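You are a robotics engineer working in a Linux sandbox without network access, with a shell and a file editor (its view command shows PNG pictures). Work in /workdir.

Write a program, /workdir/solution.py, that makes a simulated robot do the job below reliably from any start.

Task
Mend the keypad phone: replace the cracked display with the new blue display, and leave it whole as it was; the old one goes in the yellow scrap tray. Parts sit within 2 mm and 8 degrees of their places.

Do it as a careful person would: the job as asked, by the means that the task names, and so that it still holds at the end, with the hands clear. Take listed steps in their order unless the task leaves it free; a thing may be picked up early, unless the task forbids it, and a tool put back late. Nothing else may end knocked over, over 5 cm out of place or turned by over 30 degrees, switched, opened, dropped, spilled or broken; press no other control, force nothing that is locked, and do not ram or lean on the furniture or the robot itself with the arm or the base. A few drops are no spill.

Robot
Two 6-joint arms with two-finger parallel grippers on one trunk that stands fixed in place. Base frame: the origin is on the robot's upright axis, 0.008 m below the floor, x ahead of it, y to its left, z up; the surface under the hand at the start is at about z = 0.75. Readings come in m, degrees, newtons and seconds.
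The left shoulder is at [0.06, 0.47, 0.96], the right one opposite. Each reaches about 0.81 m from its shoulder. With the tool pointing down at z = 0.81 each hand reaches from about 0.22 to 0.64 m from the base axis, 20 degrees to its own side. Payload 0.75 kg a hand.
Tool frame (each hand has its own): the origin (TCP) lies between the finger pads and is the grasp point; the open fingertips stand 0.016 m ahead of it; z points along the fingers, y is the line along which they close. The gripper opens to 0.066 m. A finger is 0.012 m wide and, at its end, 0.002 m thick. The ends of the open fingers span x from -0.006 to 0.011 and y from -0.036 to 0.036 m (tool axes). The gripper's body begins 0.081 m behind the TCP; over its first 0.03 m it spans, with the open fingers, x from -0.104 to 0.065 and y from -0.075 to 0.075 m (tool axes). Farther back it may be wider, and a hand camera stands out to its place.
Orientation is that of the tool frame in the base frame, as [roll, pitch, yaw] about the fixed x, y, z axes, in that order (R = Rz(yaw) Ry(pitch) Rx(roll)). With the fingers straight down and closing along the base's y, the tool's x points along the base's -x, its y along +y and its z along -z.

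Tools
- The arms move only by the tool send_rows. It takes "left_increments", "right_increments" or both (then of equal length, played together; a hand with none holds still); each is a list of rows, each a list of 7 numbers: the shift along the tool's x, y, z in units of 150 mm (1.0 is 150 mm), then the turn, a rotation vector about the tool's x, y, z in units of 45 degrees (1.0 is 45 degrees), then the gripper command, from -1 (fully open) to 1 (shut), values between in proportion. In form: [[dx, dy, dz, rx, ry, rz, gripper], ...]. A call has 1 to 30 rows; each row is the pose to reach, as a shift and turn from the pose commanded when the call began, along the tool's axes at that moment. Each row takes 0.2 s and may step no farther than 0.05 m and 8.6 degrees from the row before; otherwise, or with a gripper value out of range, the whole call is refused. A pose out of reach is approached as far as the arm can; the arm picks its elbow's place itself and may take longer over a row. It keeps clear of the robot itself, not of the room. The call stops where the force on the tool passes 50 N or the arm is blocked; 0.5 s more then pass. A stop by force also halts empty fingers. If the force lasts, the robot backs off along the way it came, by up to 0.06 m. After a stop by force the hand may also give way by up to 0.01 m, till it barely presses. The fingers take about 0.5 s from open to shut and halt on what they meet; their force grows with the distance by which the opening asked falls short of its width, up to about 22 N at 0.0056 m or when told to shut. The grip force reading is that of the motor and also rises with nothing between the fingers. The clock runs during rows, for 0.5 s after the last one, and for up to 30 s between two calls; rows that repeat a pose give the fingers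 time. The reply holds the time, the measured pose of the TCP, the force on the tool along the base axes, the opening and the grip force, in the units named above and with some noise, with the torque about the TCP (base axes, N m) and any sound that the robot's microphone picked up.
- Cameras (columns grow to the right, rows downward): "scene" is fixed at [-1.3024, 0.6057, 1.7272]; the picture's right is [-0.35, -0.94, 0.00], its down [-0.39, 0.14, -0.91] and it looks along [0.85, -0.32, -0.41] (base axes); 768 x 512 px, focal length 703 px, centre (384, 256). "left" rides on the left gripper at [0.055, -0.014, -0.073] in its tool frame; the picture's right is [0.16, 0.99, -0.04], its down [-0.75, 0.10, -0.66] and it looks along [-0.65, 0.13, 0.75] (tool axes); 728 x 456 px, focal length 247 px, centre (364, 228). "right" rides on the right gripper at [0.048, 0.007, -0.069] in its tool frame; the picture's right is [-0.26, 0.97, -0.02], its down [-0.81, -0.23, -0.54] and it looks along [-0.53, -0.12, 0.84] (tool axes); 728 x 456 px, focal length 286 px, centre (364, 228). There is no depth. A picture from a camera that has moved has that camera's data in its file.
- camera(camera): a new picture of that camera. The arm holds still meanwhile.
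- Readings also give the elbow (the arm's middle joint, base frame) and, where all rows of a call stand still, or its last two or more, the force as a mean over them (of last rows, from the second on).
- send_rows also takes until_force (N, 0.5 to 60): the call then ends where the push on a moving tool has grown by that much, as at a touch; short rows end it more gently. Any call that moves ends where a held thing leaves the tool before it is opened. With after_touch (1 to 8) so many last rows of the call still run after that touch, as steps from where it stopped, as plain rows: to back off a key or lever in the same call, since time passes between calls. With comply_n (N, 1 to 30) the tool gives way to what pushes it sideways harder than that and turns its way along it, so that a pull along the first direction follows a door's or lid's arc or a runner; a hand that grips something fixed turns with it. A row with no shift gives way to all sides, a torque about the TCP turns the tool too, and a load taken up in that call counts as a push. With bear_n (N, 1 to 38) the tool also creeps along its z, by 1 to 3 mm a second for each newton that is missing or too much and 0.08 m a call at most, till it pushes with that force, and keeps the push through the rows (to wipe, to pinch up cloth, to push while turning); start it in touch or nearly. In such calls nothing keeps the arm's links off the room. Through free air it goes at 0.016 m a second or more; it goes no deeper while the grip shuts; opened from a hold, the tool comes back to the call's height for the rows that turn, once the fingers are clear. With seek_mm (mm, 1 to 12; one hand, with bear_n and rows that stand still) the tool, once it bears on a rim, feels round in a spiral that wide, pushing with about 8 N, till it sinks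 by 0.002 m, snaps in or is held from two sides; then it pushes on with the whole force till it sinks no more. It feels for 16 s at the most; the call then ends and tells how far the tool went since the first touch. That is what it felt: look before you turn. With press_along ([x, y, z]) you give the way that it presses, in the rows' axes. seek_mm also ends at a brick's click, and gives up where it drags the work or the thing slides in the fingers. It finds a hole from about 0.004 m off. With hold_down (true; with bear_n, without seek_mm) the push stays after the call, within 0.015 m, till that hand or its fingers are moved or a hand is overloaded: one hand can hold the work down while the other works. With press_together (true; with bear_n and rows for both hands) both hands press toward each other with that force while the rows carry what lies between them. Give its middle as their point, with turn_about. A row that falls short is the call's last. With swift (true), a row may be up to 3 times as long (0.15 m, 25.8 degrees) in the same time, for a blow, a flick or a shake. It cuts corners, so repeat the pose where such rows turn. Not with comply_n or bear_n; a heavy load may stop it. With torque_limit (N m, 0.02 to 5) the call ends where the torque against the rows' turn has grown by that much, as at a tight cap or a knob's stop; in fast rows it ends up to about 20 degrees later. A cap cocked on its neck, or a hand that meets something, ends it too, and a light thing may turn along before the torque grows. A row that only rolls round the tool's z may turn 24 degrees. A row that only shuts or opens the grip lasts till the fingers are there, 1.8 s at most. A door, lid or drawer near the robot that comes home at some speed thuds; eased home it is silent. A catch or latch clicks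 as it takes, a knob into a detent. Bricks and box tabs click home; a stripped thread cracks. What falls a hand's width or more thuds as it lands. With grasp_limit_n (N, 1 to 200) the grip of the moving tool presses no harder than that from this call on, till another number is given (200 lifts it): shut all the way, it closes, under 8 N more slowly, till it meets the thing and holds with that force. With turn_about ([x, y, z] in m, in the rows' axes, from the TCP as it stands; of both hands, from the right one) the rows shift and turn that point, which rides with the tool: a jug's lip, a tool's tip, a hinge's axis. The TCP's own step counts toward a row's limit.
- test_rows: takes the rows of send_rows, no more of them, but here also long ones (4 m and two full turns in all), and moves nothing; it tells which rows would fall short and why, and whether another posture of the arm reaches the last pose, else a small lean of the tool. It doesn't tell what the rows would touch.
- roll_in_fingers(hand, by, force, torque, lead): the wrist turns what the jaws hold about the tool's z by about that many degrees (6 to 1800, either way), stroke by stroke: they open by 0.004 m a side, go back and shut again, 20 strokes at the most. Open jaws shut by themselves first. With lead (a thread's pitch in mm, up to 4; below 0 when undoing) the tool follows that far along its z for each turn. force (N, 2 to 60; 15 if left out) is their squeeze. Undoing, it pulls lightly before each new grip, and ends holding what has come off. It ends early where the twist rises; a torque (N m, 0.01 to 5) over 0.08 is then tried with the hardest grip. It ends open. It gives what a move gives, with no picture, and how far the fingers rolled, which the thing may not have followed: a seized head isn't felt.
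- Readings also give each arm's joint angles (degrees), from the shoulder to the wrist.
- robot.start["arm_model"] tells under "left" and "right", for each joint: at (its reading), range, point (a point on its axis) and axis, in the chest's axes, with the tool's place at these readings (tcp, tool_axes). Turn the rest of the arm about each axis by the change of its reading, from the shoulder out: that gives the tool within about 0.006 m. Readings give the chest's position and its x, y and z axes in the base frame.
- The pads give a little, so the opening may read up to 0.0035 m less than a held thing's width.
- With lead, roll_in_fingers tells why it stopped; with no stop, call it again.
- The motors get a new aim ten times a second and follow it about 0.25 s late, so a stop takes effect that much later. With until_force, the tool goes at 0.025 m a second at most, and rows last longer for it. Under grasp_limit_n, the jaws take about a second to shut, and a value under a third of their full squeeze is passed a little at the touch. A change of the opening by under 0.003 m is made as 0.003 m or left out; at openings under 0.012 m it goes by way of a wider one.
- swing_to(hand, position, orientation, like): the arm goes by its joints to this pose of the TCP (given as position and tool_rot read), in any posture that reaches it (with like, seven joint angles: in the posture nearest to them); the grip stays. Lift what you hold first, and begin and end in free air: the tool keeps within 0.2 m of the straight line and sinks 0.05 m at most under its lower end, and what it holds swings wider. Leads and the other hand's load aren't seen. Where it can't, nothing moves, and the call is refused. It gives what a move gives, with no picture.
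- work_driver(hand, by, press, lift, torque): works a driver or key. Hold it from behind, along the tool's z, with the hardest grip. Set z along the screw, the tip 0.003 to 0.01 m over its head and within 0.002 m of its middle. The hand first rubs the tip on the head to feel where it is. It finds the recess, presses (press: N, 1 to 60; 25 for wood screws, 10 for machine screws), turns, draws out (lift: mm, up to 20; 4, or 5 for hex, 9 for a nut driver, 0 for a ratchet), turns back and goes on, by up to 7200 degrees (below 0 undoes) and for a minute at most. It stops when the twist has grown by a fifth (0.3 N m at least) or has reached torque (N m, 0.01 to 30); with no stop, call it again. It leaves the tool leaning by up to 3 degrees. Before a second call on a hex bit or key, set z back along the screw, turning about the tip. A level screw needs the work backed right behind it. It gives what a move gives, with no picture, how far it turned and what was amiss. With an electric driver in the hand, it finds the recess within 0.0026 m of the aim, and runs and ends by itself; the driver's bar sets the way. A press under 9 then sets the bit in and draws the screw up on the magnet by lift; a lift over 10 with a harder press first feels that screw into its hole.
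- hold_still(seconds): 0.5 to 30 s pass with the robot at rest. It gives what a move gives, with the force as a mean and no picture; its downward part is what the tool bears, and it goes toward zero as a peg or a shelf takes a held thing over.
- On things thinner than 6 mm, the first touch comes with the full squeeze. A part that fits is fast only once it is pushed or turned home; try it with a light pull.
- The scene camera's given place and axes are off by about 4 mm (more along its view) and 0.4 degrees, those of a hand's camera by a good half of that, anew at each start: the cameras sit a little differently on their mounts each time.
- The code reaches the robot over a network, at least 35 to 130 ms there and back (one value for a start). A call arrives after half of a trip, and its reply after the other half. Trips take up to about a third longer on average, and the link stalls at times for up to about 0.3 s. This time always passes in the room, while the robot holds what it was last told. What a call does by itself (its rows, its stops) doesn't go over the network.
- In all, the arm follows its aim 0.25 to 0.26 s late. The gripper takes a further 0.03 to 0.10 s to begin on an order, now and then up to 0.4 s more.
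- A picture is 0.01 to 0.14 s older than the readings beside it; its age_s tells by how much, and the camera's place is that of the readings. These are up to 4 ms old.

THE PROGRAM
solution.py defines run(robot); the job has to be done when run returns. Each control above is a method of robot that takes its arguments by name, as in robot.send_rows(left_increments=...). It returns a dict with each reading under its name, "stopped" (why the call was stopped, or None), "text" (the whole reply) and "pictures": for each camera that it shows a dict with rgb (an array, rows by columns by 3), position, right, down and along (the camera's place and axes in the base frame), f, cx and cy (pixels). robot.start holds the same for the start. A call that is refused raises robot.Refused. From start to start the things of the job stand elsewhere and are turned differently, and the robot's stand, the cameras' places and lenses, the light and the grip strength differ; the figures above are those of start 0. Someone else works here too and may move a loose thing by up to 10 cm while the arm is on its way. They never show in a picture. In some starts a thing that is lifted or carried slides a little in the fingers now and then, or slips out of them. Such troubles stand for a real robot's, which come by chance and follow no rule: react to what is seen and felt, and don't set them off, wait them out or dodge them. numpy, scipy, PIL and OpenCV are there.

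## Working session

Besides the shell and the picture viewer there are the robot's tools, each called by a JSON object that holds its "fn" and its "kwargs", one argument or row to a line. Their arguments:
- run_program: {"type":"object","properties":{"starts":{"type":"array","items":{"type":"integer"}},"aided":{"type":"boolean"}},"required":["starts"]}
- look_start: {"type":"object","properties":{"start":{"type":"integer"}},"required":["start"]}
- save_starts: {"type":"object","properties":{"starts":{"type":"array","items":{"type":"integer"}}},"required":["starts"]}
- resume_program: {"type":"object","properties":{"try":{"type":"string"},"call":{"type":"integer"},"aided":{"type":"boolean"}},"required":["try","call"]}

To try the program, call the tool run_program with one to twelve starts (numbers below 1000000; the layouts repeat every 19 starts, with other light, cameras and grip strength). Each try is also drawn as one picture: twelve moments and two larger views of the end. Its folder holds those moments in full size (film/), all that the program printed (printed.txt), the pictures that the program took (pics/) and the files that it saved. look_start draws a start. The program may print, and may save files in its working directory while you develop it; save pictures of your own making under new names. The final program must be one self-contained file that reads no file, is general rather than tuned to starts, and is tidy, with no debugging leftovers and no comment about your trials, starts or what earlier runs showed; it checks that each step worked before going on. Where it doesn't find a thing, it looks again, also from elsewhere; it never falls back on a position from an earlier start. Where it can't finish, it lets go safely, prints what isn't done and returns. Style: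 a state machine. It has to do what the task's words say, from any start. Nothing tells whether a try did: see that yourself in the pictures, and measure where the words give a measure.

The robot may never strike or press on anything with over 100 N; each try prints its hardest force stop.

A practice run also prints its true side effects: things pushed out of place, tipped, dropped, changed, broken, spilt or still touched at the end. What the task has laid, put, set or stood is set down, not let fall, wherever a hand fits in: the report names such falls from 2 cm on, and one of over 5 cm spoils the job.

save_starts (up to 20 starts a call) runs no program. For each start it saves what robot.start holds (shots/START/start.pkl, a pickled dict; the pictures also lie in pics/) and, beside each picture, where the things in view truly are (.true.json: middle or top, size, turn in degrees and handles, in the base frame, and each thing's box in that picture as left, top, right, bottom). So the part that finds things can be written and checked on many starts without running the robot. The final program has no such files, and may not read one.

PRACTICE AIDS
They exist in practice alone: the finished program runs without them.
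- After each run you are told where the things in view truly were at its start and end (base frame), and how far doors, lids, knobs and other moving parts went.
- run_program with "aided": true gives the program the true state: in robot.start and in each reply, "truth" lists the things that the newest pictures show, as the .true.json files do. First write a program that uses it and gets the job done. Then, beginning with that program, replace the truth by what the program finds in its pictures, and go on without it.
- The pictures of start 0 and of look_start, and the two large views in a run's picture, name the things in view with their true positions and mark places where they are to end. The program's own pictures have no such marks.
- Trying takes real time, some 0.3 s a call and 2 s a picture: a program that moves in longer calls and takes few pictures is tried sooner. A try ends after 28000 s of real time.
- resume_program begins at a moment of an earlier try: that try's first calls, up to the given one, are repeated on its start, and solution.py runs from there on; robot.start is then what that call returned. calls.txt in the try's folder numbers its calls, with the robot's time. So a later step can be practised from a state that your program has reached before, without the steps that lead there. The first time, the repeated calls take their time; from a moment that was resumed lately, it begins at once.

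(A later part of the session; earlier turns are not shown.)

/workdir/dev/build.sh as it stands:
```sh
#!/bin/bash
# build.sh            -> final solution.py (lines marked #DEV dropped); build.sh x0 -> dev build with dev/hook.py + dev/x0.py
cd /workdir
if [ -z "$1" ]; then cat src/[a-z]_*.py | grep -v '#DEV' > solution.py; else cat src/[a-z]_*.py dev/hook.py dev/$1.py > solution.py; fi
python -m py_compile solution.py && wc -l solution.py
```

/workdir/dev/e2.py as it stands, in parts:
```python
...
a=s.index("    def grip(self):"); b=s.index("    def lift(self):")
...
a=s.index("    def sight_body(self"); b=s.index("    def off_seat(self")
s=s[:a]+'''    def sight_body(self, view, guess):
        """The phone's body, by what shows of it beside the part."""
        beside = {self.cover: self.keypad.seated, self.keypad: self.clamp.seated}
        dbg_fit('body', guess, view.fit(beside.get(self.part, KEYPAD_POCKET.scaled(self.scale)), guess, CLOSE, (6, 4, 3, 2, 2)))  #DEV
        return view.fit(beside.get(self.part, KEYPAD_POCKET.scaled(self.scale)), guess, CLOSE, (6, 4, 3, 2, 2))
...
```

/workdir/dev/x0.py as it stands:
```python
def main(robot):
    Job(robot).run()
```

{"fn": "run_program", "kwargs": {
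  "starts": [1010,1011,1012,1013,1014,1015,1016,1017,1018,1019,1020,1021]
}}

```text
start 1010: the program ran to its end; ended at 872 s after 1217 calls; force stops 0; side effects: none; picture: runs/056_start1010/film.png
truly, at the start (base frame, m): new blue display middle [0.397, -0.268, 0.699], turned -62.0 degrees; white keypad middle [0.409, -0.084, 0.705], turned -96.0 degrees; keypad phone body middle [0.437, -0.087, 0.698], turned -96.0 degrees; steel display clamp middle [0.46, -0.09, 0.704], turned -96.0 degrees; red front cover middle [0.437, -0.087, 0.705], turned -96.0 degrees; cracked display middle [0.457, -0.09, 0.703], turned -96.0 degrees; scrap top [0.494, 0.075, 0.689], turned -98.0 degrees; yellow scrap tray middle [0.494, 0.075, 0.695], turned -98.0 degrees; spare part board middle [0.397, -0.265, 0.691], turned -85.0 degrees; yellow screen adapter middle [0.446, 0.274, 0.7], turned -103.0 degrees; blue processor board middle [0.518, 0.258, 0.698], turned -103.0 degrees; brass thumb nut middle [0.379, 0.289, 0.698], turned -103.0 degrees; fixture parts board middle [0.454, 0.307, 0.691], turned -103.0 degrees; leaflet middle [0.687, -0.082, 0.802], turned -99.0 degrees; red power adapter middle [0.461, 0.34, 0.7], turned -103.0 degrees; green radio board middle [0.532, 0.324, 0.698], turned -103.0 degrees
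truly, at the end (base frame, m): new blue display middle [0.458, -0.09, 0.703], turned -96.0 degrees; white keypad middle [0.409, -0.085, 0.705], turned -96.0 degrees; keypad phone body middle [0.437, -0.087, 0.698], turned -96.0 degrees; steel display clamp middle [0.46, -0.09, 0.704], turned -96.0 degrees; red front cover middle [0.437, -0.087, 0.705], turned -95.0 degrees; cracked display middle [0.496, 0.071, 0.691], turned -101.0 degrees; scrap top [0.494, 0.075, 0.689], turned -98.0 degrees; brass thumb nut middle [0.379, 0.289, 0.698], turned -103.0 degrees; spare part board middle [0.397, -0.265, 0.691], turned -85.0 degrees; yellow screen adapter middle [0.446, 0.274, 0.7], turned -103.0 degrees; fixture parts board middle [0.454, 0.307, 0.691], turned -103.0 degrees; blue processor board middle [0.518, 0.258, 0.698], turned -103.0 degrees; board test fixture middle [0.522, 0.456, 0.708], turned -96.0 degrees; black nest plate middle [0.43, 0.636, 0.699], turned -76.0 degrees; yellow scrap tray middle [0.494, 0.075, 0.695], turned -98.0 degrees; amber pin plate middle [0.51, 0.657, 0.7], turned -76.0 degrees
Setback: the right arm was stopped: stopped in row 4 (right hand): the held thing left the tool; the commanded pose is now the measured one

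start 1011: the program ran to its end; ended at 727 s after 1045 calls; force stops 0; side effects: none; picture: runs/056_start1011/film.png
truly, at the start (base frame, m): new blue display middle [0.508, 0.267, 0.766], turned -78.0 degrees; white keypad middle [0.441, 0.093, 0.773], turned -87.0 degrees; keypad phone body middle [0.47, 0.094, 0.765], turned -87.0 degrees; red front cover middle [0.47, 0.094, 0.774], turned -87.0 degrees; cracked display middle [0.493, 0.096, 0.771], turned -87.0 degrees; scrap top [0.439, -0.102, 0.755], turned -63.0 degrees; yellow scrap tray middle [0.439, -0.102, 0.762], turned -63.0 degrees; spare part board middle [0.51, 0.268, 0.757], turned -60.0 degrees; brass thumb nut middle [0.373, 0.477, 0.766], turned -88.0 degrees
truly, at the end (base frame, m): new blue display middle [0.493, 0.095, 0.771], turned -87.0 degrees; white keypad middle [0.441, 0.093, 0.773], turned -87.0 degrees; keypad phone body middle [0.47, 0.094, 0.765], turned -87.0 degrees; steel display clamp middle [0.495, 0.096, 0.773], turned -87.0 degrees; red front cover middle [0.47, 0.094, 0.774], turned -87.0 degrees; cracked display middle [0.439, -0.101, 0.757], turned -77.0 degrees; scrap top [0.439, -0.102, 0.755], turned -63.0 degrees; yellow screen adapter middle [0.454, 0.48, 0.768], turned -88.0 degrees; brass thumb nut middle [0.371, 0.548, 0.766], turned -88.0 degrees; spare part board middle [0.51, 0.268, 0.757], turned -60.0 degrees; fixture parts board middle [0.452, 0.516, 0.757], turned -88.0 degrees; red power adapter middle [0.451, 0.551, 0.768], turned -88.0 degrees; blue processor board middle [0.538, 0.482, 0.766], turned -88.0 degrees; yellow scrap tray middle [0.439, -0.102, 0.762], turned -63.0 degrees; green radio board middle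 [0.536, 0.554, 0.766], turned -88.0 degrees

start 1012: the program ran to its end; ended at 719 s after 1118 calls; force stops 0; side effects: none; picture: runs/056_start1012/film.png
truly, at the start (base frame, m): new blue display middle [0.442, -0.316, 0.77], turned -106.0 degrees; white keypad middle [0.388, -0.109, 0.779], turned -92.0 degrees; keypad phone body middle [0.419, -0.109, 0.771], turned -92.0 degrees; steel display clamp middle [0.444, -0.11, 0.778], turned -92.0 degrees; red front cover middle [0.419, -0.109, 0.78], turned -92.0 degrees; cracked display middle [0.441, -0.11, 0.777], turned -92.0 degrees; scrap top [0.473, 0.061, 0.758], turned -75.0 degrees; yellow scrap tray middle [0.473, 0.061, 0.766], turned -75.0 degrees; brass thumb nut middle [0.364, 0.277, 0.769], turned -89.0 degrees; spare part board middle [0.447, -0.315, 0.761], turned -111.0 degrees; leaflet middle [0.643, -0.206, 0.899], turned -91.0 degrees; blue processor board middle [0.524, 0.28, 0.769], turned -89.0 degrees; fixture parts board middle [0.441, 0.32, 0.761], turned -89.0 degrees; brass thumb nut middle [0.362, 0.357, 0.769], turned -89.0 degrees; red power adapter middle [0.441, 0.358, 0.772], turned -89.0 degrees; green radio board middle [0.523, 0.36, 0.769], turned -89.0 degrees
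truly, at the end (base frame, m): new blue display middle [0.442, -0.11, 0.777], turned -92.0 degrees; white keypad middle [0.388, -0.108, 0.779], turned -92.0 degrees; keypad phone body middle [0.419, -0.109, 0.771], turned -92.0 degrees; steel display clamp middle [0.444, -0.11, 0.778], turned -92.0 degrees; red front cover middle [0.419, -0.109, 0.78], turned -92.0 degrees; cracked display middle [0.472, 0.06, 0.761], turned -90.0 degrees; scrap top [0.473, 0.061, 0.758], turned -75.0 degrees; brass thumb nut middle [0.362, 0.357, 0.769], turned -89.0 degrees; brass thumb nut middle [0.364, 0.277, 0.769], turned -89.0 degrees; red power adapter middle [0.441, 0.358, 0.772], turned -89.0 degrees; yellow screen adapter middle [0.442, 0.279, 0.772], turned -89.0 degrees; spare part board middle [0.447, -0.315, 0.761], turned -111.0 degrees; fixture parts board middle [0.441, 0.32, 0.761], turned -89.0 degrees; board test fixture middle [0.444, 0.502, 0.782], turned -93.0 degrees; leaflet middle [0.643, -0.206, 0.899], turned -91.0 degrees; yellow scrap tray middle [0.473, 0.061, 0.766], turned -75.0 degrees

start 1013: the program ran to its end; ended at 720 s after 933 calls; force stops 0; side effects: none; picture: runs/056_start1013/film.png
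truly, at the start (base frame, m): new blue display middle [0.333, -0.042, 0.676], turned -117.0 degrees; white keypad middle [0.335, 0.093, 0.682], turned -88.0 degrees; keypad phone body middle [0.362, 0.094, 0.674], turned -88.0 degrees; steel display clamp middle [0.385, 0.095, 0.681], turned -88.0 degrees; red front cover middle [0.362, 0.094, 0.683], turned -88.0 degrees; cracked display middle [0.383, 0.095, 0.68], turned -88.0 degrees; scrap top [0.366, 0.276, 0.665], turned -85.0 degrees; yellow scrap tray middle [0.366, 0.276, 0.672], turned -85.0 degrees; blue processor board middle [0.385, 0.481, 0.675], turned -88.0 degrees; leaflet middle [0.544, -0.026, 0.786], turned -88.0 degrees; yellow screen adapter middle [0.314, 0.479, 0.676], turned -88.0 degrees; spare part board middle [0.339, -0.043, 0.667], turned -102.0 degrees; green radio board middle [0.383, 0.552, 0.675], turned -88.0 degrees; fixture parts board middle [0.312, 0.515, 0.667], turned -88.0 degrees; red power adapter middle [0.311, 0.55, 0.676], turned -88.0 degrees
truly, at the end (base frame, m): new blue display middle [0.383, 0.095, 0.68], turned -88.0 degrees; white keypad middle [0.335, 0.093, 0.682], turned -88.0 degrees; keypad phone body middle [0.362, 0.094, 0.674], turned -88.0 degrees; steel display clamp middle [0.385, 0.095, 0.681], turned -87.0 degrees; red front cover middle [0.362, 0.094, 0.683], turned -87.0 degrees; cracked display middle [0.368, 0.275, 0.667], turned -80.0 degrees; scrap top [0.366, 0.276, 0.665], turned -85.0 degrees; yellow scrap tray middle [0.366, 0.276, 0.672], turned -85.0 degrees; yellow screen adapter middle [0.314, 0.479, 0.676], turned -88.0 degrees; blue processor board middle [0.385, 0.481, 0.675], turned -88.0 degrees; fixture parts board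 middle [0.312, 0.515, 0.667], turned -88.0 degrees; red power adapter middle [0.311, 0.55, 0.676], turned -88.0 degrees; green radio board middle [0.383, 0.552, 0.675], turned -88.0 degrees; spare part board middle [0.339, -0.043, 0.667], turned -102.0 degrees; board test fixture middle [0.334, 0.686, 0.685], turned -68.0 degrees; leaflet middle [0.544, -0.026, 0.786], turned -88.0 degrees

start 1014: the program ran to its end; ended at 830 s after 1085 calls; force stops 0; side effects: none; picture: runs/056_start1014/film.png
truly, at the start (base frame, m): new blue display middle [0.404, -0.278, 0.714], turned 137.0 degrees; white keypad middle [0.444, -0.082, 0.72], turned -89.0 degrees; keypad phone body middle [0.472, -0.082, 0.713], turned -89.0 degrees; steel display clamp middle [0.495, -0.081, 0.719], turned -89.0 degrees; red front cover middle [0.472, -0.082, 0.72], turned -89.0 degrees; cracked display middle [0.492, -0.081, 0.718], turned -89.0 degrees; scrap top [0.488, 0.056, 0.703], turned -100.0 degrees; yellow scrap tray middle [0.488, 0.056, 0.71], turned -100.0 degrees; brass thumb nut middle [0.387, 0.255, 0.714], turned -88.0 degrees; yellow screen adapter middle [0.461, 0.257, 0.715], turned -88.0 degrees; blue processor board middle [0.539, 0.259, 0.714], turned -88.0 degrees; spare part board middle [0.408, -0.282, 0.705], turned -55.0 degrees; fixture parts board middle [0.46, 0.296, 0.706], turned -88.0 degrees; brass thumb nut middle [0.384, 0.332, 0.714], turned -88.0 degrees; red power adapter middle [0.459, 0.334, 0.715], turned -88.0 degrees; leaflet middle [0.744, -0.014, 0.817], turned -88.0 degrees
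truly, at the end (base frame, m): new blue display middle [0.493, -0.081, 0.718], turned -89.0 degrees; white keypad middle [0.445, -0.082, 0.72], turned -89.0 degrees; keypad phone body middle [0.472, -0.082, 0.713], turned -89.0 degrees; red front cover middle [0.472, -0.082, 0.72], turned -89.0 degrees; cracked display middle [0.49, 0.053, 0.706], turned -117.0 degrees; scrap top [0.488, 0.056, 0.703], turned -100.0 degrees; brass thumb nut middle [0.387, 0.255, 0.714], turned -88.0 degrees; spare part board middle [0.408, -0.282, 0.705], turned -55.0 degrees; yellow screen adapter middle [0.461, 0.257, 0.715], turned -88.0 degrees; fixture parts board middle [0.46, 0.296, 0.706], turned -88.0 degrees; board test fixture middle [0.478, 0.485, 0.724], turned -98.0 degrees; yellow scrap tray middle [0.488, 0.056, 0.71], turned -100.0 degrees; amber pin plate middle [0.479, 0.663, 0.716], turned -92.0 degrees; plate board middle [0.479, 0.663, 0.706], turned -92.0 degrees

start 1015: the program ran to its end; ended at 939 s after 1360 calls; force stops 1, the hardest at 53 N; side effects: none; picture: runs/056_start1015/film.png
truly, at the start (base frame, m): new blue display middle [0.455, -0.248, 0.731], turned 53.0 degrees; white keypad middle [0.379, -0.068, 0.74], turned -93.0 degrees; keypad phone body middle [0.41, -0.07, 0.732], turned -93.0 degrees; steel display clamp middle [0.435, -0.071, 0.74], turned -93.0 degrees; red front cover middle [0.41, -0.07, 0.741], turned -93.0 degrees; cracked display middle [0.432, -0.071, 0.738], turned -93.0 degrees; scrap top [0.436, 0.105, 0.72], turned -108.0 degrees; spare part board middle [0.457, -0.246, 0.722], turned -133.0 degrees; yellow scrap tray middle [0.436, 0.105, 0.727], turned -108.0 degrees; brass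 thumb nut middle [0.347, 0.355, 0.731], turned -72.0 degrees; yellow screen adapter middle [0.42, 0.379, 0.733], turned -72.0 degrees; leaflet middle [0.735, -0.018, 0.863], turned -94.0 degrees
truly, at the end (base frame, m): new blue display middle [0.432, -0.071, 0.738], turned -93.0 degrees; white keypad middle [0.379, -0.068, 0.74], turned -93.0 degrees; keypad phone body middle [0.41, -0.07, 0.732], turned -93.0 degrees; steel display clamp middle [0.435, -0.071, 0.74], turned -93.0 degrees; red front cover middle [0.41, -0.07, 0.741], turned -93.0 degrees; cracked display middle [0.438, 0.105, 0.723], turned -106.0 degrees; scrap top [0.436, 0.105, 0.72], turned -108.0 degrees; spare part board middle [0.457, -0.246, 0.722], turned -133.0 degrees; board test fixture middle [0.422, 0.601, 0.743], turned -77.0 degrees; yellow scrap tray middle [0.436, 0.105, 0.727], turned -108.0 degrees
Setback: the display clamp doesn't go down over the new display

start 1016: the program ran to its end; ended at 878 s after 1293 calls; force stops 0; side effects: none; picture: runs/056_start1016/film.png
truly, at the start (base frame, m): new blue display middle [0.415, -0.138, 0.719], turned 141.0 degrees; white keypad middle [0.399, 0.03, 0.725], turned -86.0 degrees; keypad phone body middle [0.427, 0.032, 0.717], turned -86.0 degrees; steel display clamp middle [0.45, 0.034, 0.724], turned -86.0 degrees; red front cover middle [0.427, 0.032, 0.726], turned -86.0 degrees; cracked display middle [0.448, 0.034, 0.723], turned -86.0 degrees; scrap top [0.456, 0.225, 0.707], turned -66.0 degrees; yellow scrap tray middle [0.456, 0.225, 0.714], turned -66.0 degrees; spare part board middle [0.415, -0.141, 0.71], turned -43.0 degrees; blue processor board middle [0.428, 0.417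, 0.718], turned -101.0 degrees; leaflet middle [0.683, 0.137, 0.832], turned -88.0 degrees; yellow screen adapter middle [0.349, 0.433, 0.72], turned -101.0 degrees; brass thumb nut middle [0.275, 0.447, 0.718], turned -101.0 degrees; fixture parts board middle [0.357, 0.469, 0.71], turned -101.0 degrees; green radio board middle [0.441, 0.487, 0.718], turned -101.0 degrees; red power adapter middle [0.363, 0.502, 0.72], turned -101.0 degrees
truly, at the end (base frame, m): new blue display middle [0.448, 0.034, 0.723], turned -86.0 degrees; white keypad middle [0.399, 0.03, 0.725], turned -86.0 degrees; keypad phone body middle [0.427, 0.032, 0.717], turned -86.0 degrees; steel display clamp middle [0.45, 0.034, 0.724], turned -86.0 degrees; red front cover middle [0.427, 0.032, 0.726], turned -86.0 degrees; cracked display middle [0.459, 0.224, 0.71], turned -67.0 degrees; scrap top [0.456, 0.225, 0.707], turned -66.0 degrees; fixture parts board middle [0.357, 0.469, 0.71], turned -101.0 degrees; red power adapter middle [0.363, 0.502, 0.72], turned -101.0 degrees; brass thumb nut middle [0.289, 0.517, 0.718], turned -101.0 degrees; green radio board middle [0.441, 0.487, 0.718], turned -101.0 degrees; yellow scrap tray middle [0.456, 0.225, 0.714], turned -66.0 degrees; spare part board middle [0.415, -0.141, 0.71], turned -43.0 degrees; board test fixture middle [0.391, 0.655, 0.73], turned -73.0 degrees
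Setback: the left arm was stopped: stopped in row 7 (left hand): the held thing left the tool; the commanded pose is now the measured one
Setback: the left arm was stopped: stopped in row 8 (left hand): the held thing left the tool; the commanded pose is now the measured one
Setback: the left arm was stopped: stopped in row 5 (left hand): the held thing left the tool; the commanded pose is now the measured one

start 1017: the program ran to its end; ended at 893 s after 1246 calls; force stops 0; side effects: none; picture: runs/056_start1017/film.png
truly, at the start (base frame, m): new blue display middle [0.411, -0.204, 0.747], turned -132.0 degrees; white keypad middle [0.383, 0.057, 0.754], turned -92.0 degrees; keypad phone body middle [0.415, 0.055, 0.745], turned -92.0 degrees; steel display clamp middle [0.441, 0.054, 0.753], turned -92.0 degrees; red front cover middle [0.415, 0.055, 0.755], turned -92.0 degrees; cracked display middle [0.439, 0.054, 0.751], turned -92.0 degrees; scrap top [0.458, 0.266, 0.735], turned -83.0 degrees; yellow scrap tray middle [0.458, 0.266, 0.743], turned -83.0 degrees; spare part board middle [0.408, -0.202, 0.737], turned -117.0 degrees; brass thumb nut middle [0.361, 0.479, 0.746], turned -71.0 degrees; yellow screen adapter middle [0.438, 0.506, 0.748], turned -71.0 degrees; brass thumb nut middle [0.334, 0.556, 0.746], turned -71.0 degrees; fixture parts board middle [0.424, 0.546, 0.737], turned -71.0 degrees; blue processor board middle [0.518, 0.535, 0.746], turned -71.0 degrees; leaflet middle [0.742, 0.151, 0.866], turned -84.0 degrees; red power adapter middle [0.411, 0.583, 0.748], turned -71.0 degrees
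truly, at the end (base frame, m): new blue display middle [0.439, 0.054, 0.751], turned -92.0 degrees; white keypad middle [0.383, 0.056, 0.754], turned -92.0 degrees; keypad phone body middle [0.415, 0.055, 0.745], turned -92.0 degrees; steel display clamp middle [0.441, 0.054, 0.753], turned -92.0 degrees; red front cover middle [0.415, 0.055, 0.755], turned -92.0 degrees; cracked display middle [0.46, 0.264, 0.738], turned -84.0 degrees; scrap top [0.458, 0.266, 0.735], turned -83.0 degrees; brass thumb nut middle [0.361, 0.479, 0.746], turned -71.0 degrees; yellow scrap tray middle [0.458, 0.266, 0.743], turned -83.0 degrees; spare part board middle [0.408, -0.202, 0.737], turned -117.0 degrees; yellow screen adapter middle [0.438, 0.506, 0.748], turned -71.0 degrees; brass thumb nut middle [0.334, 0.556, 0.746], turned -71.0 degrees; fixture parts board middle [0.424, 0.546, 0.737], turned -71.0 degrees; red power adapter middle [0.411, 0.583, 0.748], turned -71.0 degrees; blue processor board middle [0.518, 0.535, 0.746], turned -71.0 degrees; green radio board middle [0.491, 0.611, 0.746], turned -71.0 degrees

start 1018: the program ran to its end; ended at 1074 s after 1305 calls; force stops 0; side effects: none; picture: runs/056_start1018/film.png
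truly, at the start (base frame, m): new blue display middle [0.436, -0.273, 0.695], turned -69.0 degrees; white keypad middle [0.477, -0.105, 0.701], turned -89.0 degrees; keypad phone body middle [0.506, -0.104, 0.694], turned -89.0 degrees; steel display clamp middle [0.53, -0.104, 0.7], turned -89.0 degrees; red front cover middle [0.506, -0.104, 0.702], turned -89.0 degrees; cracked display middle [0.528, -0.104, 0.699], turned -89.0 degrees; scrap top [0.523, 0.074, 0.684], turned -92.0 degrees; spare part board middle [0.44, -0.274, 0.687], turned -58.0 degrees; brass thumb nut middle [0.378, 0.278, 0.695], turned -104.0 degrees; yellow screen adapter middle [0.446, 0.26, 0.697], turned -104.0 degrees; yellow scrap tray middle [0.523, 0.074, 0.691], turned -92.0 degrees; blue processor board middle [0.518, 0.242, 0.696], turned -104.0 degrees; fixture parts board middle [0.455, 0.296, 0.687], turned -104.0 degrees; brass thumb nut middle [0.396, 0.348, 0.695], turned -104.0 degrees; red power adapter middle [0.464, 0.33, 0.697], turned -104.0 degrees; green radio board middle [0.536, 0.312, 0.696], turned -104.0 degrees
truly, at the end (base frame, m): new blue display middle [0.528, -0.104, 0.699], turned -89.0 degrees; white keypad middle [0.478, -0.105, 0.701], turned -89.0 degrees; keypad phone body middle [0.506, -0.104, 0.694], turned -89.0 degrees; red front cover middle [0.506, -0.104, 0.702], turned -89.0 degrees; cracked display middle [0.523, 0.075, 0.687], turned -107.0 degrees; scrap top [0.523, 0.074, 0.684], turned -92.0 degrees; spare part board middle [0.44, -0.274, 0.687], turned -58.0 degrees; yellow screen adapter middle [0.446, 0.26, 0.697], turned -104.0 degrees; fixture parts board middle [0.455, 0.296, 0.687], turned -104.0 degrees; green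 radio board middle [0.536, 0.312, 0.696], turned -104.0 degrees; blue processor board middle [0.518, 0.242, 0.696], turned -104.0 degrees; board test fixture middle [0.525, 0.489, 0.706], turned -89.0 degrees; black nest plate middle [0.385, 0.634, 0.695], turned -76.0 degrees
Setback: the fingers didn't get hold of the keypad
Setback: the right arm was stopped: stopped in row 11 (right hand): the held thing left the tool; the commanded pose is now the measured one

start 1019: the program ran to its end; ended at 929 s after 1278 calls; force stops 0; side effects: none; picture: runs/056_start1019/film.png
truly, at the start (base frame, m): new blue display middle [0.376, -0.116, 0.68], turned -65.0 degrees; white keypad middle [0.35, 0.059, 0.688], turned -87.0 degrees; keypad phone body middle [0.379, 0.061, 0.68], turned -87.0 degrees; steel display clamp middle [0.402, 0.062, 0.687], turned -87.0 degrees; red front cover middle [0.379, 0.061, 0.689], turned -87.0 degrees; cracked display middle [0.4, 0.062, 0.686], turned -87.0 degrees; scrap top [0.418, 0.218, 0.669], turned -68.0 degrees; spare part board middle [0.372, -0.119, 0.671], turned -91.0 degrees; yellow scrap tray middle [0.418, 0.218, 0.676], turned -68.0 degrees; brass thumb nut middle [0.322, 0.368, 0.68], turned -60.0 degrees; leaflet middle [0.628, 0.138, 0.797], turned -82.0 degrees; yellow screen adapter middle [0.387, 0.406, 0.682], turned -60.0 degrees; brass thumb nut middle [0.284, 0.431, 0.68], turned -60.0 degrees; fixture parts board middle [0.368, 0.439, 0.671], turned -60.0 degrees; blue processor board middle [0.455, 0.446, 0.679], turned -60.0 degrees; red power adapter middle [0.349, 0.47, 0.682], turned -60.0 degrees
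truly, at the end (base frame, m): new blue display middle [0.4, 0.062, 0.686], turned -87.0 degrees; white keypad middle [0.35, 0.059, 0.688], turned -86.0 degrees; keypad phone body middle [0.379, 0.061, 0.68], turned -87.0 degrees; steel display clamp middle [0.402, 0.062, 0.687], turned -86.0 degrees; red front cover middle [0.379, 0.061, 0.689], turned -87.0 degrees; cracked display middle [0.418, 0.219, 0.672], turned -66.0 degrees; scrap top [0.418, 0.219, 0.669], turned -68.0 degrees; fixture parts board middle [0.368, 0.439, 0.671], turned -60.0 degrees; yellow scrap tray middle [0.418, 0.219, 0.676], turned -68.0 degrees; green radio board middle [0.418, 0.51, 0.679], turned -60.0 degrees; spare part board middle [0.372, -0.119, 0.671], turned -91.0 degrees; board test fixture middle [0.369, 0.655, 0.692], turned -87.0 degrees; leaflet middle [0.628, 0.138, 0.797], turned -82.0 degrees
Setback: the right arm was stopped: stopped in row 9 (right hand): the held thing left the tool; the commanded pose is now the measured one
Setback: the left arm was stopped: stopped in row 6 (left hand): the held thing left the tool; the commanded pose is now the measured one

start 1020: the program ran to its end; ended at 945 s after 1270 calls; force stops 0; side effects: none; picture: runs/056_start1020/film.png
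truly, at the start (base frame, m): new blue display middle [0.525, 0.066, 0.751], turned -162.0 degrees; white keypad middle [0.466, -0.107, 0.759], turned -95.0 degrees; keypad phone body middle [0.496, -0.11, 0.75], turned -95.0 degrees; steel display clamp middle [0.521, -0.112, 0.758], turned -95.0 degrees; red front cover middle [0.496, -0.11, 0.76], turned -95.0 degrees; cracked display middle [0.518, -0.111, 0.756], turned -95.0 degrees; scrap top [0.457, -0.333, 0.738], turned 27.0 degrees; yellow scrap tray middle [0.457, -0.333, 0.746], turned 27.0 degrees; spare part board middle [0.524, 0.071, 0.741], turned 174.0 degrees; brass thumb nut middle [0.401, 0.374, 0.749], turned -97.0 degrees; yellow screen adapter middle [0.475, 0.365, 0.751], turned -97.0 degrees; leaflet middle [0.731, -0.141, 0.874], turned -83.0 degrees
truly, at the end (base frame, m): new blue display middle [0.518, -0.111, 0.756], turned -94.0 degrees; gold mesh receiver middle [0.547, -0.113, 0.759], turned -94.0 degrees; white keypad middle [0.466, -0.107, 0.759], turned -95.0 degrees; keypad phone body middle [0.496, -0.11, 0.75], turned -95.0 degrees; steel display clamp middle [0.521, -0.112, 0.758], turned -94.0 degrees; red front cover middle [0.496, -0.11, 0.76], turned -95.0 degrees; cracked display middle [0.458, -0.331, 0.741], turned -138.0 degrees; scrap top [0.457, -0.333, 0.738], turned 27.0 degrees; brass thumb nut middle [0.401, 0.374, 0.749], turned -97.0 degrees; yellow screen adapter middle [0.475, 0.365, 0.751], turned -97.0 degrees; yellow scrap tray middle [0.457, -0.333, 0.746], turned 27.0 degrees; fixture parts board middle [0.48, 0.405, 0.741], turned -97.0 degrees; blue processor board middle [0.553, 0.355, 0.749], turned -97.0 degrees; green radio board middle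 [0.563, 0.433, 0.749], turned -97.0 degrees
Setback: the right arm was stopped: stopped in row 5 (right hand): the held thing left the tool; the commanded pose is now the measured one

start 1021: the program ran to its end; ended at 725 s after 952 calls; force stops 0; side effects: none; picture: runs/056_start1021/film.png
truly, at the start (base frame, m): new blue display middle [0.339, -0.243, 0.732], turned 96.0 degrees; white keypad middle [0.337, -0.117, 0.739], turned -95.0 degrees; keypad phone body middle [0.369, -0.12, 0.731], turned -95.0 degrees; steel display clamp middle [0.394, -0.122, 0.738], turned -95.0 degrees; red front cover middle [0.369, -0.12, 0.74], turned -95.0 degrees; cracked display middle [0.392, -0.122, 0.737], turned -95.0 degrees; scrap top [0.405, 0.048, 0.72], turned -83.0 degrees; spare part board middle [0.335, -0.243, 0.722], turned -92.0 degrees; yellow scrap tray middle [0.405, 0.048, 0.727], turned -83.0 degrees; leaflet middle [0.597, -0.133, 0.856], turned -100.0 degrees; brass thumb nut middle [0.331, 0.311, 0.731], turned -95.0 degrees; yellow screen adapter middle [0.409, 0.304, 0.733], turned -95.0 degrees; blue processor board middle [0.49, 0.298, 0.732], turned -95.0 degrees; fixture parts board middle [0.412, 0.343, 0.723], turned -95.0 degrees; brass thumb nut middle [0.337, 0.385, 0.731], turned -95.0 degrees; red power adapter middle [0.415, 0.379, 0.733], turned -95.0 degrees
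truly, at the end (base frame, m): new blue display middle [0.391, -0.122, 0.737], turned -95.0 degrees; white keypad middle [0.338, -0.117, 0.739], turned -94.0 degrees; keypad phone body middle [0.369, -0.12, 0.731], turned -95.0 degrees; steel display clamp middle [0.394, -0.122, 0.738], turned -95.0 degrees; red front cover middle [0.369, -0.12, 0.74], turned -95.0 degrees; cracked display middle [0.408, 0.05, 0.723], turned -52.0 degrees; scrap top [0.405, 0.048, 0.72], turned -83.0 degrees; brass thumb nut middle [0.337, 0.385, 0.731], turned -95.0 degrees; brass thumb nut middle [0.331, 0.311, 0.731], turned -95.0 degrees; red power adapter middle [0.415, 0.379, 0.733], turned -95.0 degrees; yellow screen adapter middle [0.409, 0.304, 0.733], turned -95.0 degrees; spare part board middle [0.335, -0.243, 0.722], turned -92.0 degrees; fixture parts board middle [0.412, 0.343, 0.723], turned -95.0 degrees; blue processor board middle [0.49, 0.298, 0.732], turned -95.0 degrees; green radio board middle [0.496, 0.372, 0.732], turned -95.0 degrees; board test fixture middle [0.45, 0.542, 0.743], turned -88.0 degrees
```

```bash
cd /workdir; cat dev/pv.py; for s in 1010 1011 1012 1013 1014 1015 1016 1017 1018 1019 1020 1021; do ls runs/056_start$s/pics/*.png | wc -l; done | tr '\n' ' '; ls runs/056_start1010/pics | tail -6
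```

```text
# pv.py RUN size cols n.. : contact sheet of the program's n-th pictures (centre crop, turned 180)
import sys,glob,cv2,numpy as np
fs=sorted([f for f in glob.glob(f'/workdir/runs/{sys.argv[1]}/pics/*.png') if '/000_' not in f],key=lambda f:int(f.split('/')[-1].split('_')[0]))
w,cols=int(sys.argv[2]),int(sys.argv[3]); ims=[]; ns=[]
for a in sys.argv[4:]: ns+=range(int(a.split('-')[0]),int(a.split('-')[-1])+1)
for n in ns:
    im=cv2.imread(fs[n])[::-1,::-1][60:456,166:562]; im=cv2.resize(np.uint8(255*(im/255)**0.75),(w,w),interpolation=cv2.INTER_AREA)
    cv2.putText(im,'%d %s'%(n,fs[n].split('/')[-1][:-4]),(3,12),0,0.4,(0,255,255),1,cv2.LINE_AA); ims.append(im)
while len(ims)%cols: ims.append(ims[0]*0)
cv2.imwrite('/workdir/tmp/m0.png',np.vstack([np.hstack(ims[i:i+cols]) for i in range(0,len(ims),cols)]))
64 64 61 59 64 67 72 63 67 69 67 59 880_right.json
880_right.png
894_right.json
894_right.png
946_right.json
946_right.png
```

View /workdir/runs/056_start1018/film.png

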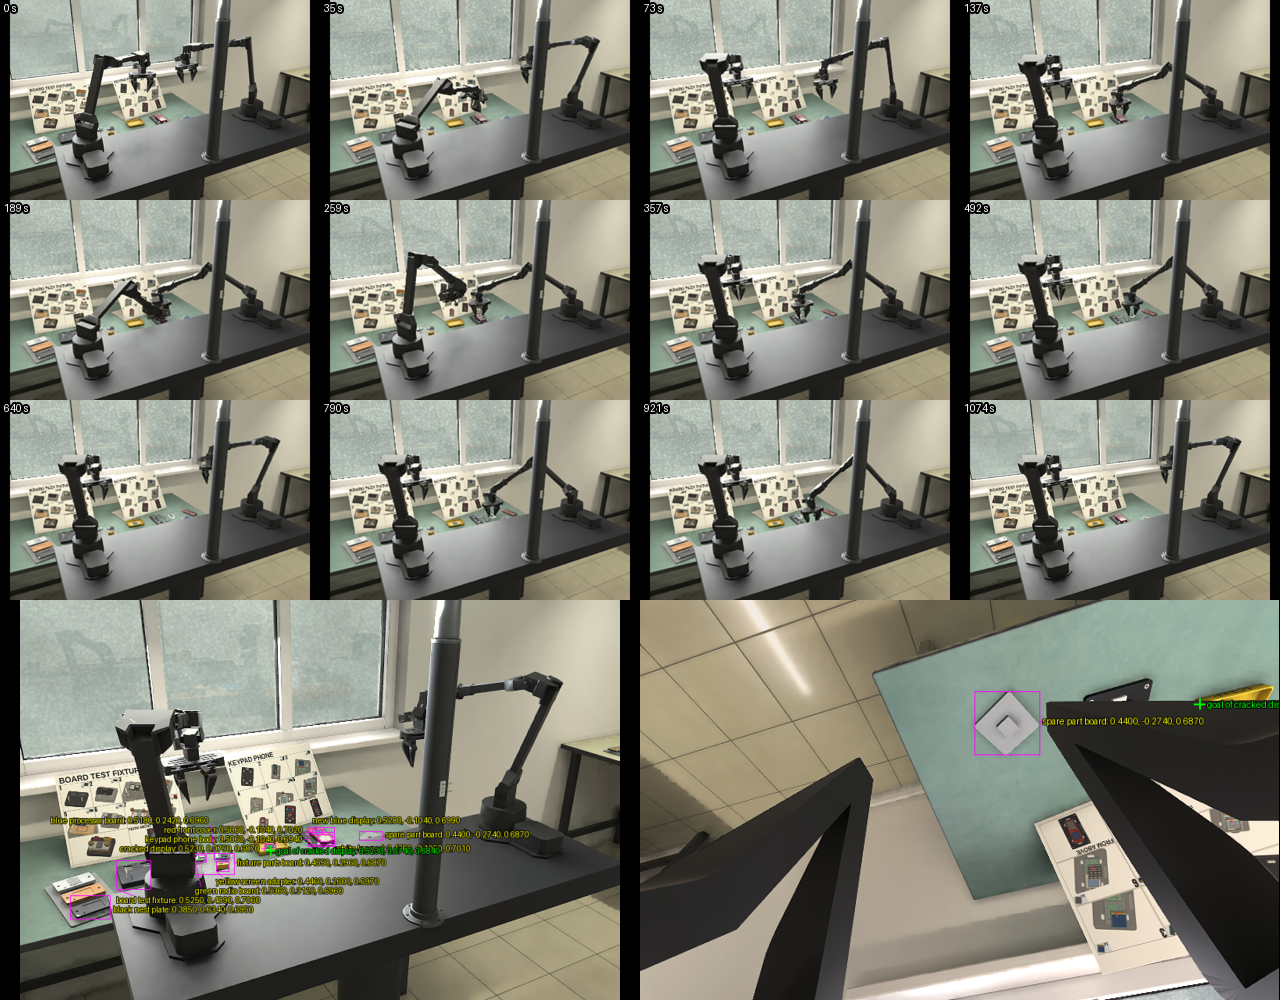

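```bash
cd /workdir && cat > dev/endv.py <<'E'
# endv.py RUN : per start, the last picture of the open phone and the very last picture
import sys,glob,cv2,numpy as np
ims=[]; back=dict(a.split('=') for a in sys.argv[2:])
for r in sorted(glob.glob(f'/workdir/runs/{sys.argv[1]}_*')):
    fs=sorted([f for f in glob.glob(r+'/pics/*.png') if '/000_' not in f],key=lambda f:int(f.split('/')[-1].split('_')[0])); s=r.split('start')[-1]
    for f in (fs[-int(back.get(s,5))],fs[-1]):
        im=cv2.imread(f)[::-1,::-1][40:400,184:544]; im=cv2.resize(np.uint8(255*(im/255)**0.8),(260,260),interpolation=cv2.INTER_AREA)
        cv2.putText(im,s,(3,14),0,0.5,(0,255,255),1,cv2.LINE_AA); ims.append(im)
while len(ims)%6: ims.append(ims[0]*0)
cv2.imwrite('/workdir/tmp/m0.png',np.vstack([np.hstack(ims[i:i+6]) for i in range(0,len(ims),6)]))
E
python dev/endv.py 056
```

```text
(no output)
```

View /workdir/tmp/m0.png

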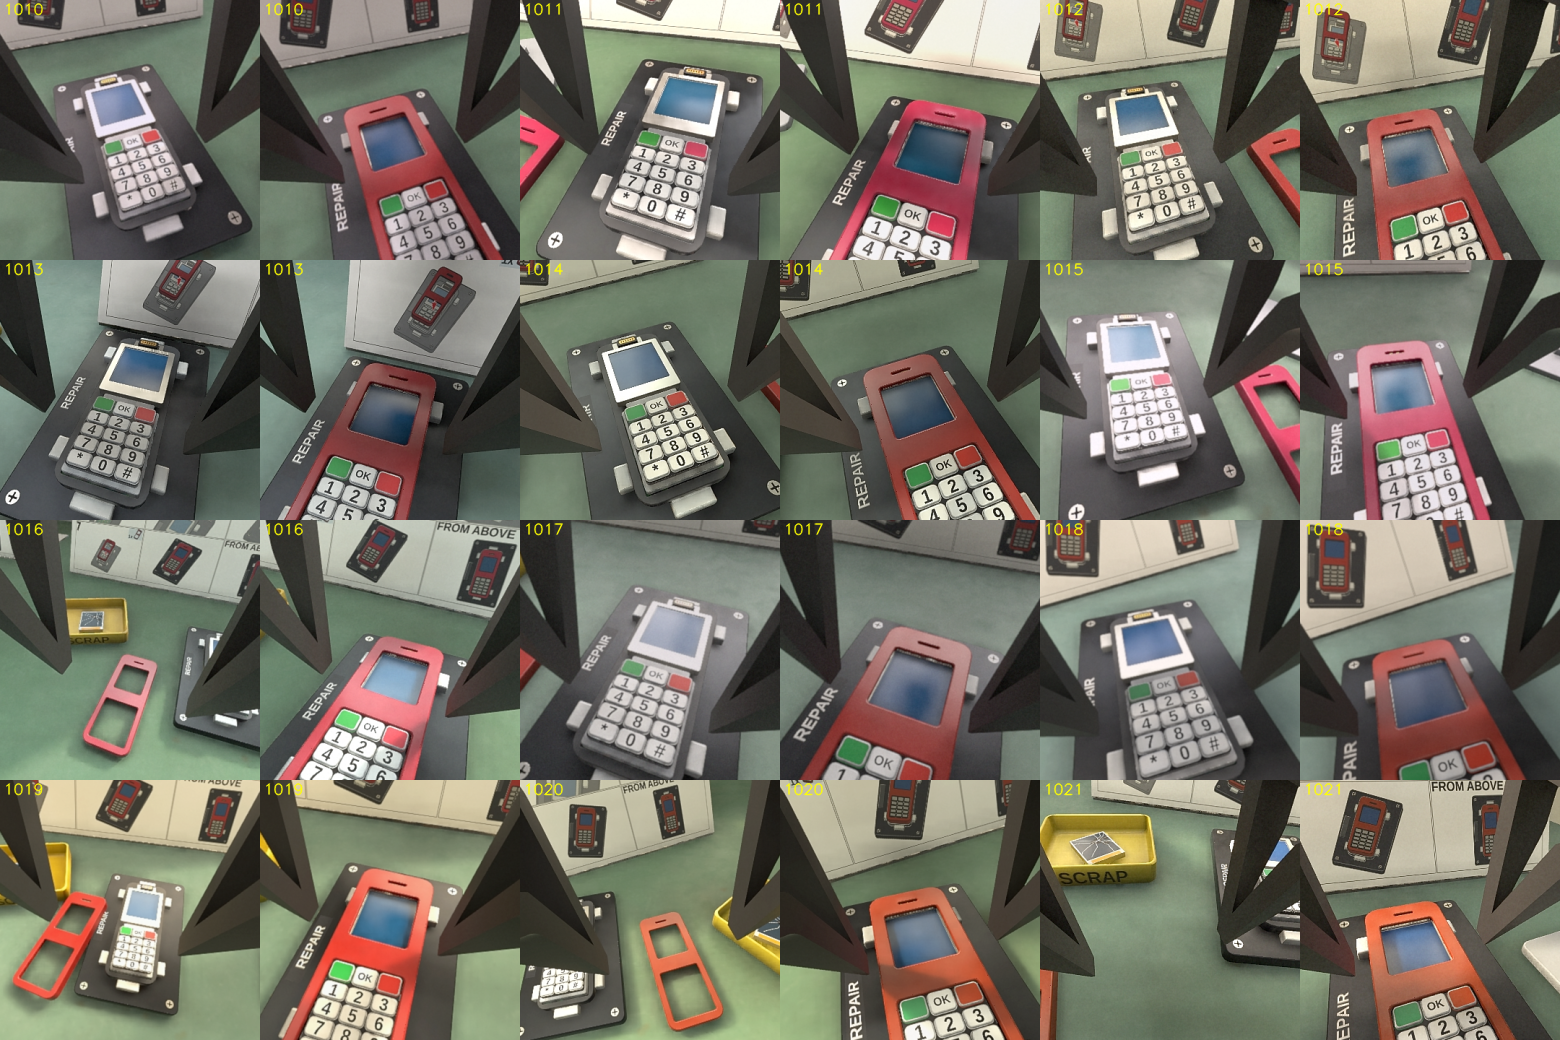

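```bash
cd /workdir && python - <<'E'
import glob,cv2,numpy as np
ims=[]
for s,ks in (('1016',(9,8,7,2)),('1020',(9,8,7,2)),('1021',(8,7,6,2))):
    fs=sorted([f for f in glob.glob(f'/workdir/runs/056_start{s}/pics/*.png') if '/000_' not in f],key=lambda f:int(f.split('/')[-1].split('_')[0]))
    for k in ks:
        im=cv2.imread(fs[-k])[::-1,::-1][40:400,184:544]; im=cv2.resize(np.uint8(255*(im/255)**0.8),(280,280),interpolation=cv2.INTER_AREA)
        cv2.putText(im,f'{s} -{k}',(3,14),0,0.5,(0,255,255),1,cv2.LINE_AA); ims.append(im)
cv2.imwrite('/workdir/tmp/m0.png',np.vstack([np.hstack(ims[i:i+4]) for i in range(0,len(ims),4)]))
E
grep -n "stopped\|passed its limit" runs/056_start1015/calls.txt | cut -c1-250 | head; sed -n 1,3p runs/056_start1015/calls.txt | cut -c1-250
```

```text
1 0.1 s camera
2 5.9 s test_rows
3 7.1 s send_rows
```

View /workdir/tmp/m0.png

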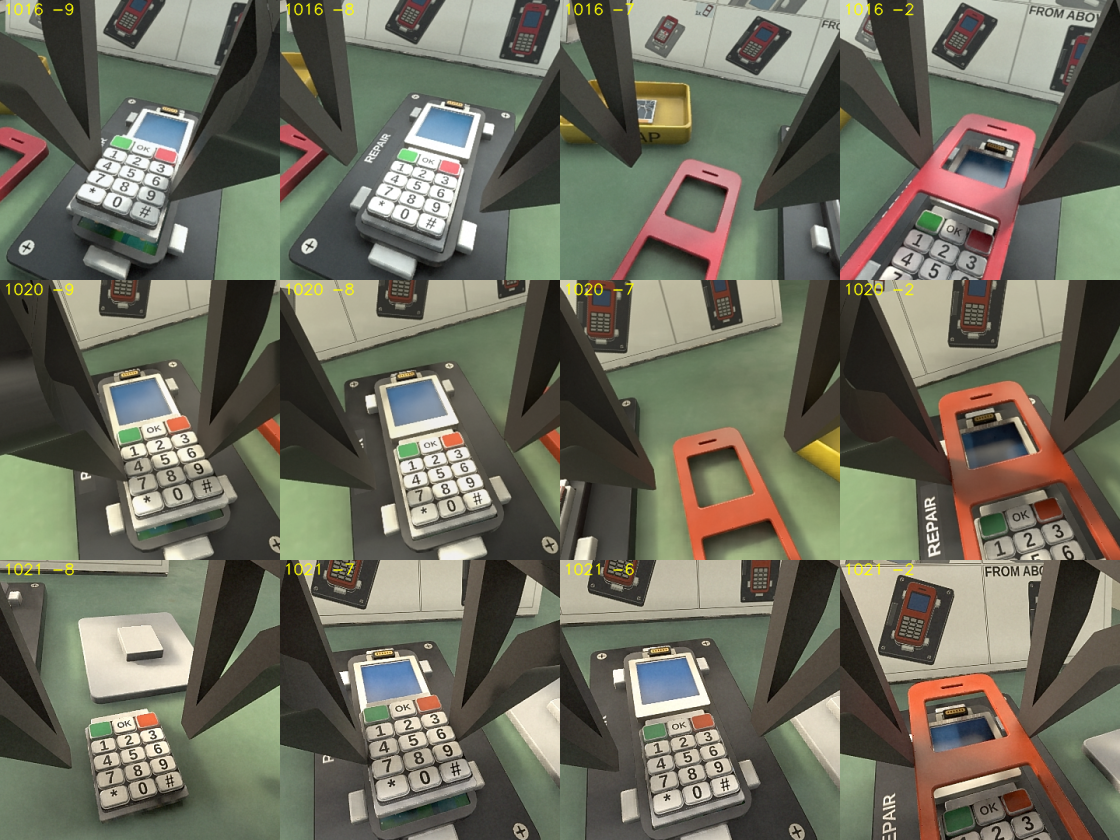

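```bash
cd /workdir && cp solution.py final_056.py; cat dev/x8.py; dev/build.sh x8
```

```text
# full job with parts dropped at random points of their carries
CHANCE=0.5
def dropper(J,seed):
    rng=np.random.default_rng(seed); S=dict(left=None,done=set())
    travel=Job.travel; send=Arm.send
    def tr(s,goal,*a,**k):
        if s.holding() and len(s.todo) not in S['done']:
            S['done'].add(len(s.todo))
            if rng.random()<CHANCE and s.part is not s.clamp: S['left']=int(rng.integers(3,10+norm(gap(s.arm.hand,goal)[:3])/0.02))
        travel(s,goal,*a,**k)
    def sd(s,hands,aim):
        if S['left'] is None or s is not J.arm: return send(s,hands,aim)
        if S['left']>=min(len(hands),24):
            S['left']=max(S['left']-len(hands),0); return send(s,hands,aim)
        k=S['left']; S['left']=None
        hs=np.array((list(hands)+[hands[-1]]*2)[:k+2]); hs=np.concatenate([hs,hs[-1:],hs[-1:]])
        rows=s.rows(s.forward(s.aim),hs)
        for r in list(rows.values())[0][k:]: r[6]=1-2*(s.opening+8*MM)/FULL_OPENING
        rep=s.robot.send_rows(**rows); s.read(rep); s.listen(rep); s.aim=s.solve(hs[-1],s.joints)
        s.look(); print('  DROP #%d'%(len(REC.calls)-1),J.part.name,'at',origin_of(inv(J.phone)@s.hand)/MM); truths(J.part.name[-6:] if J.part not in (J.old,J.new) else J.part.name[:3])
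        s.grip=1-2*s.opening/FULL_OPENING; s.go(shift(z=8*MM)@s.hand); s.set_fingers(0)
        raise Setback('dropped')
    Job.travel=tr; Arm.send=sd
def main(robot):
    J=Job(robot); dropper(J,int(abs(robot.start['left_position'][0])*1e4+robot.start['pictures']['left']['f']*100)); J.run()
1757 solution.py
```

```bash
cd /workdir && sed -i 's/ and s.part is not s.clamp: S/: S/; s/^CHANCE=0.5/CHANCE=0.35/' dev/x8.py && dev/build.sh x8
```

```text
1757 solution.py
```

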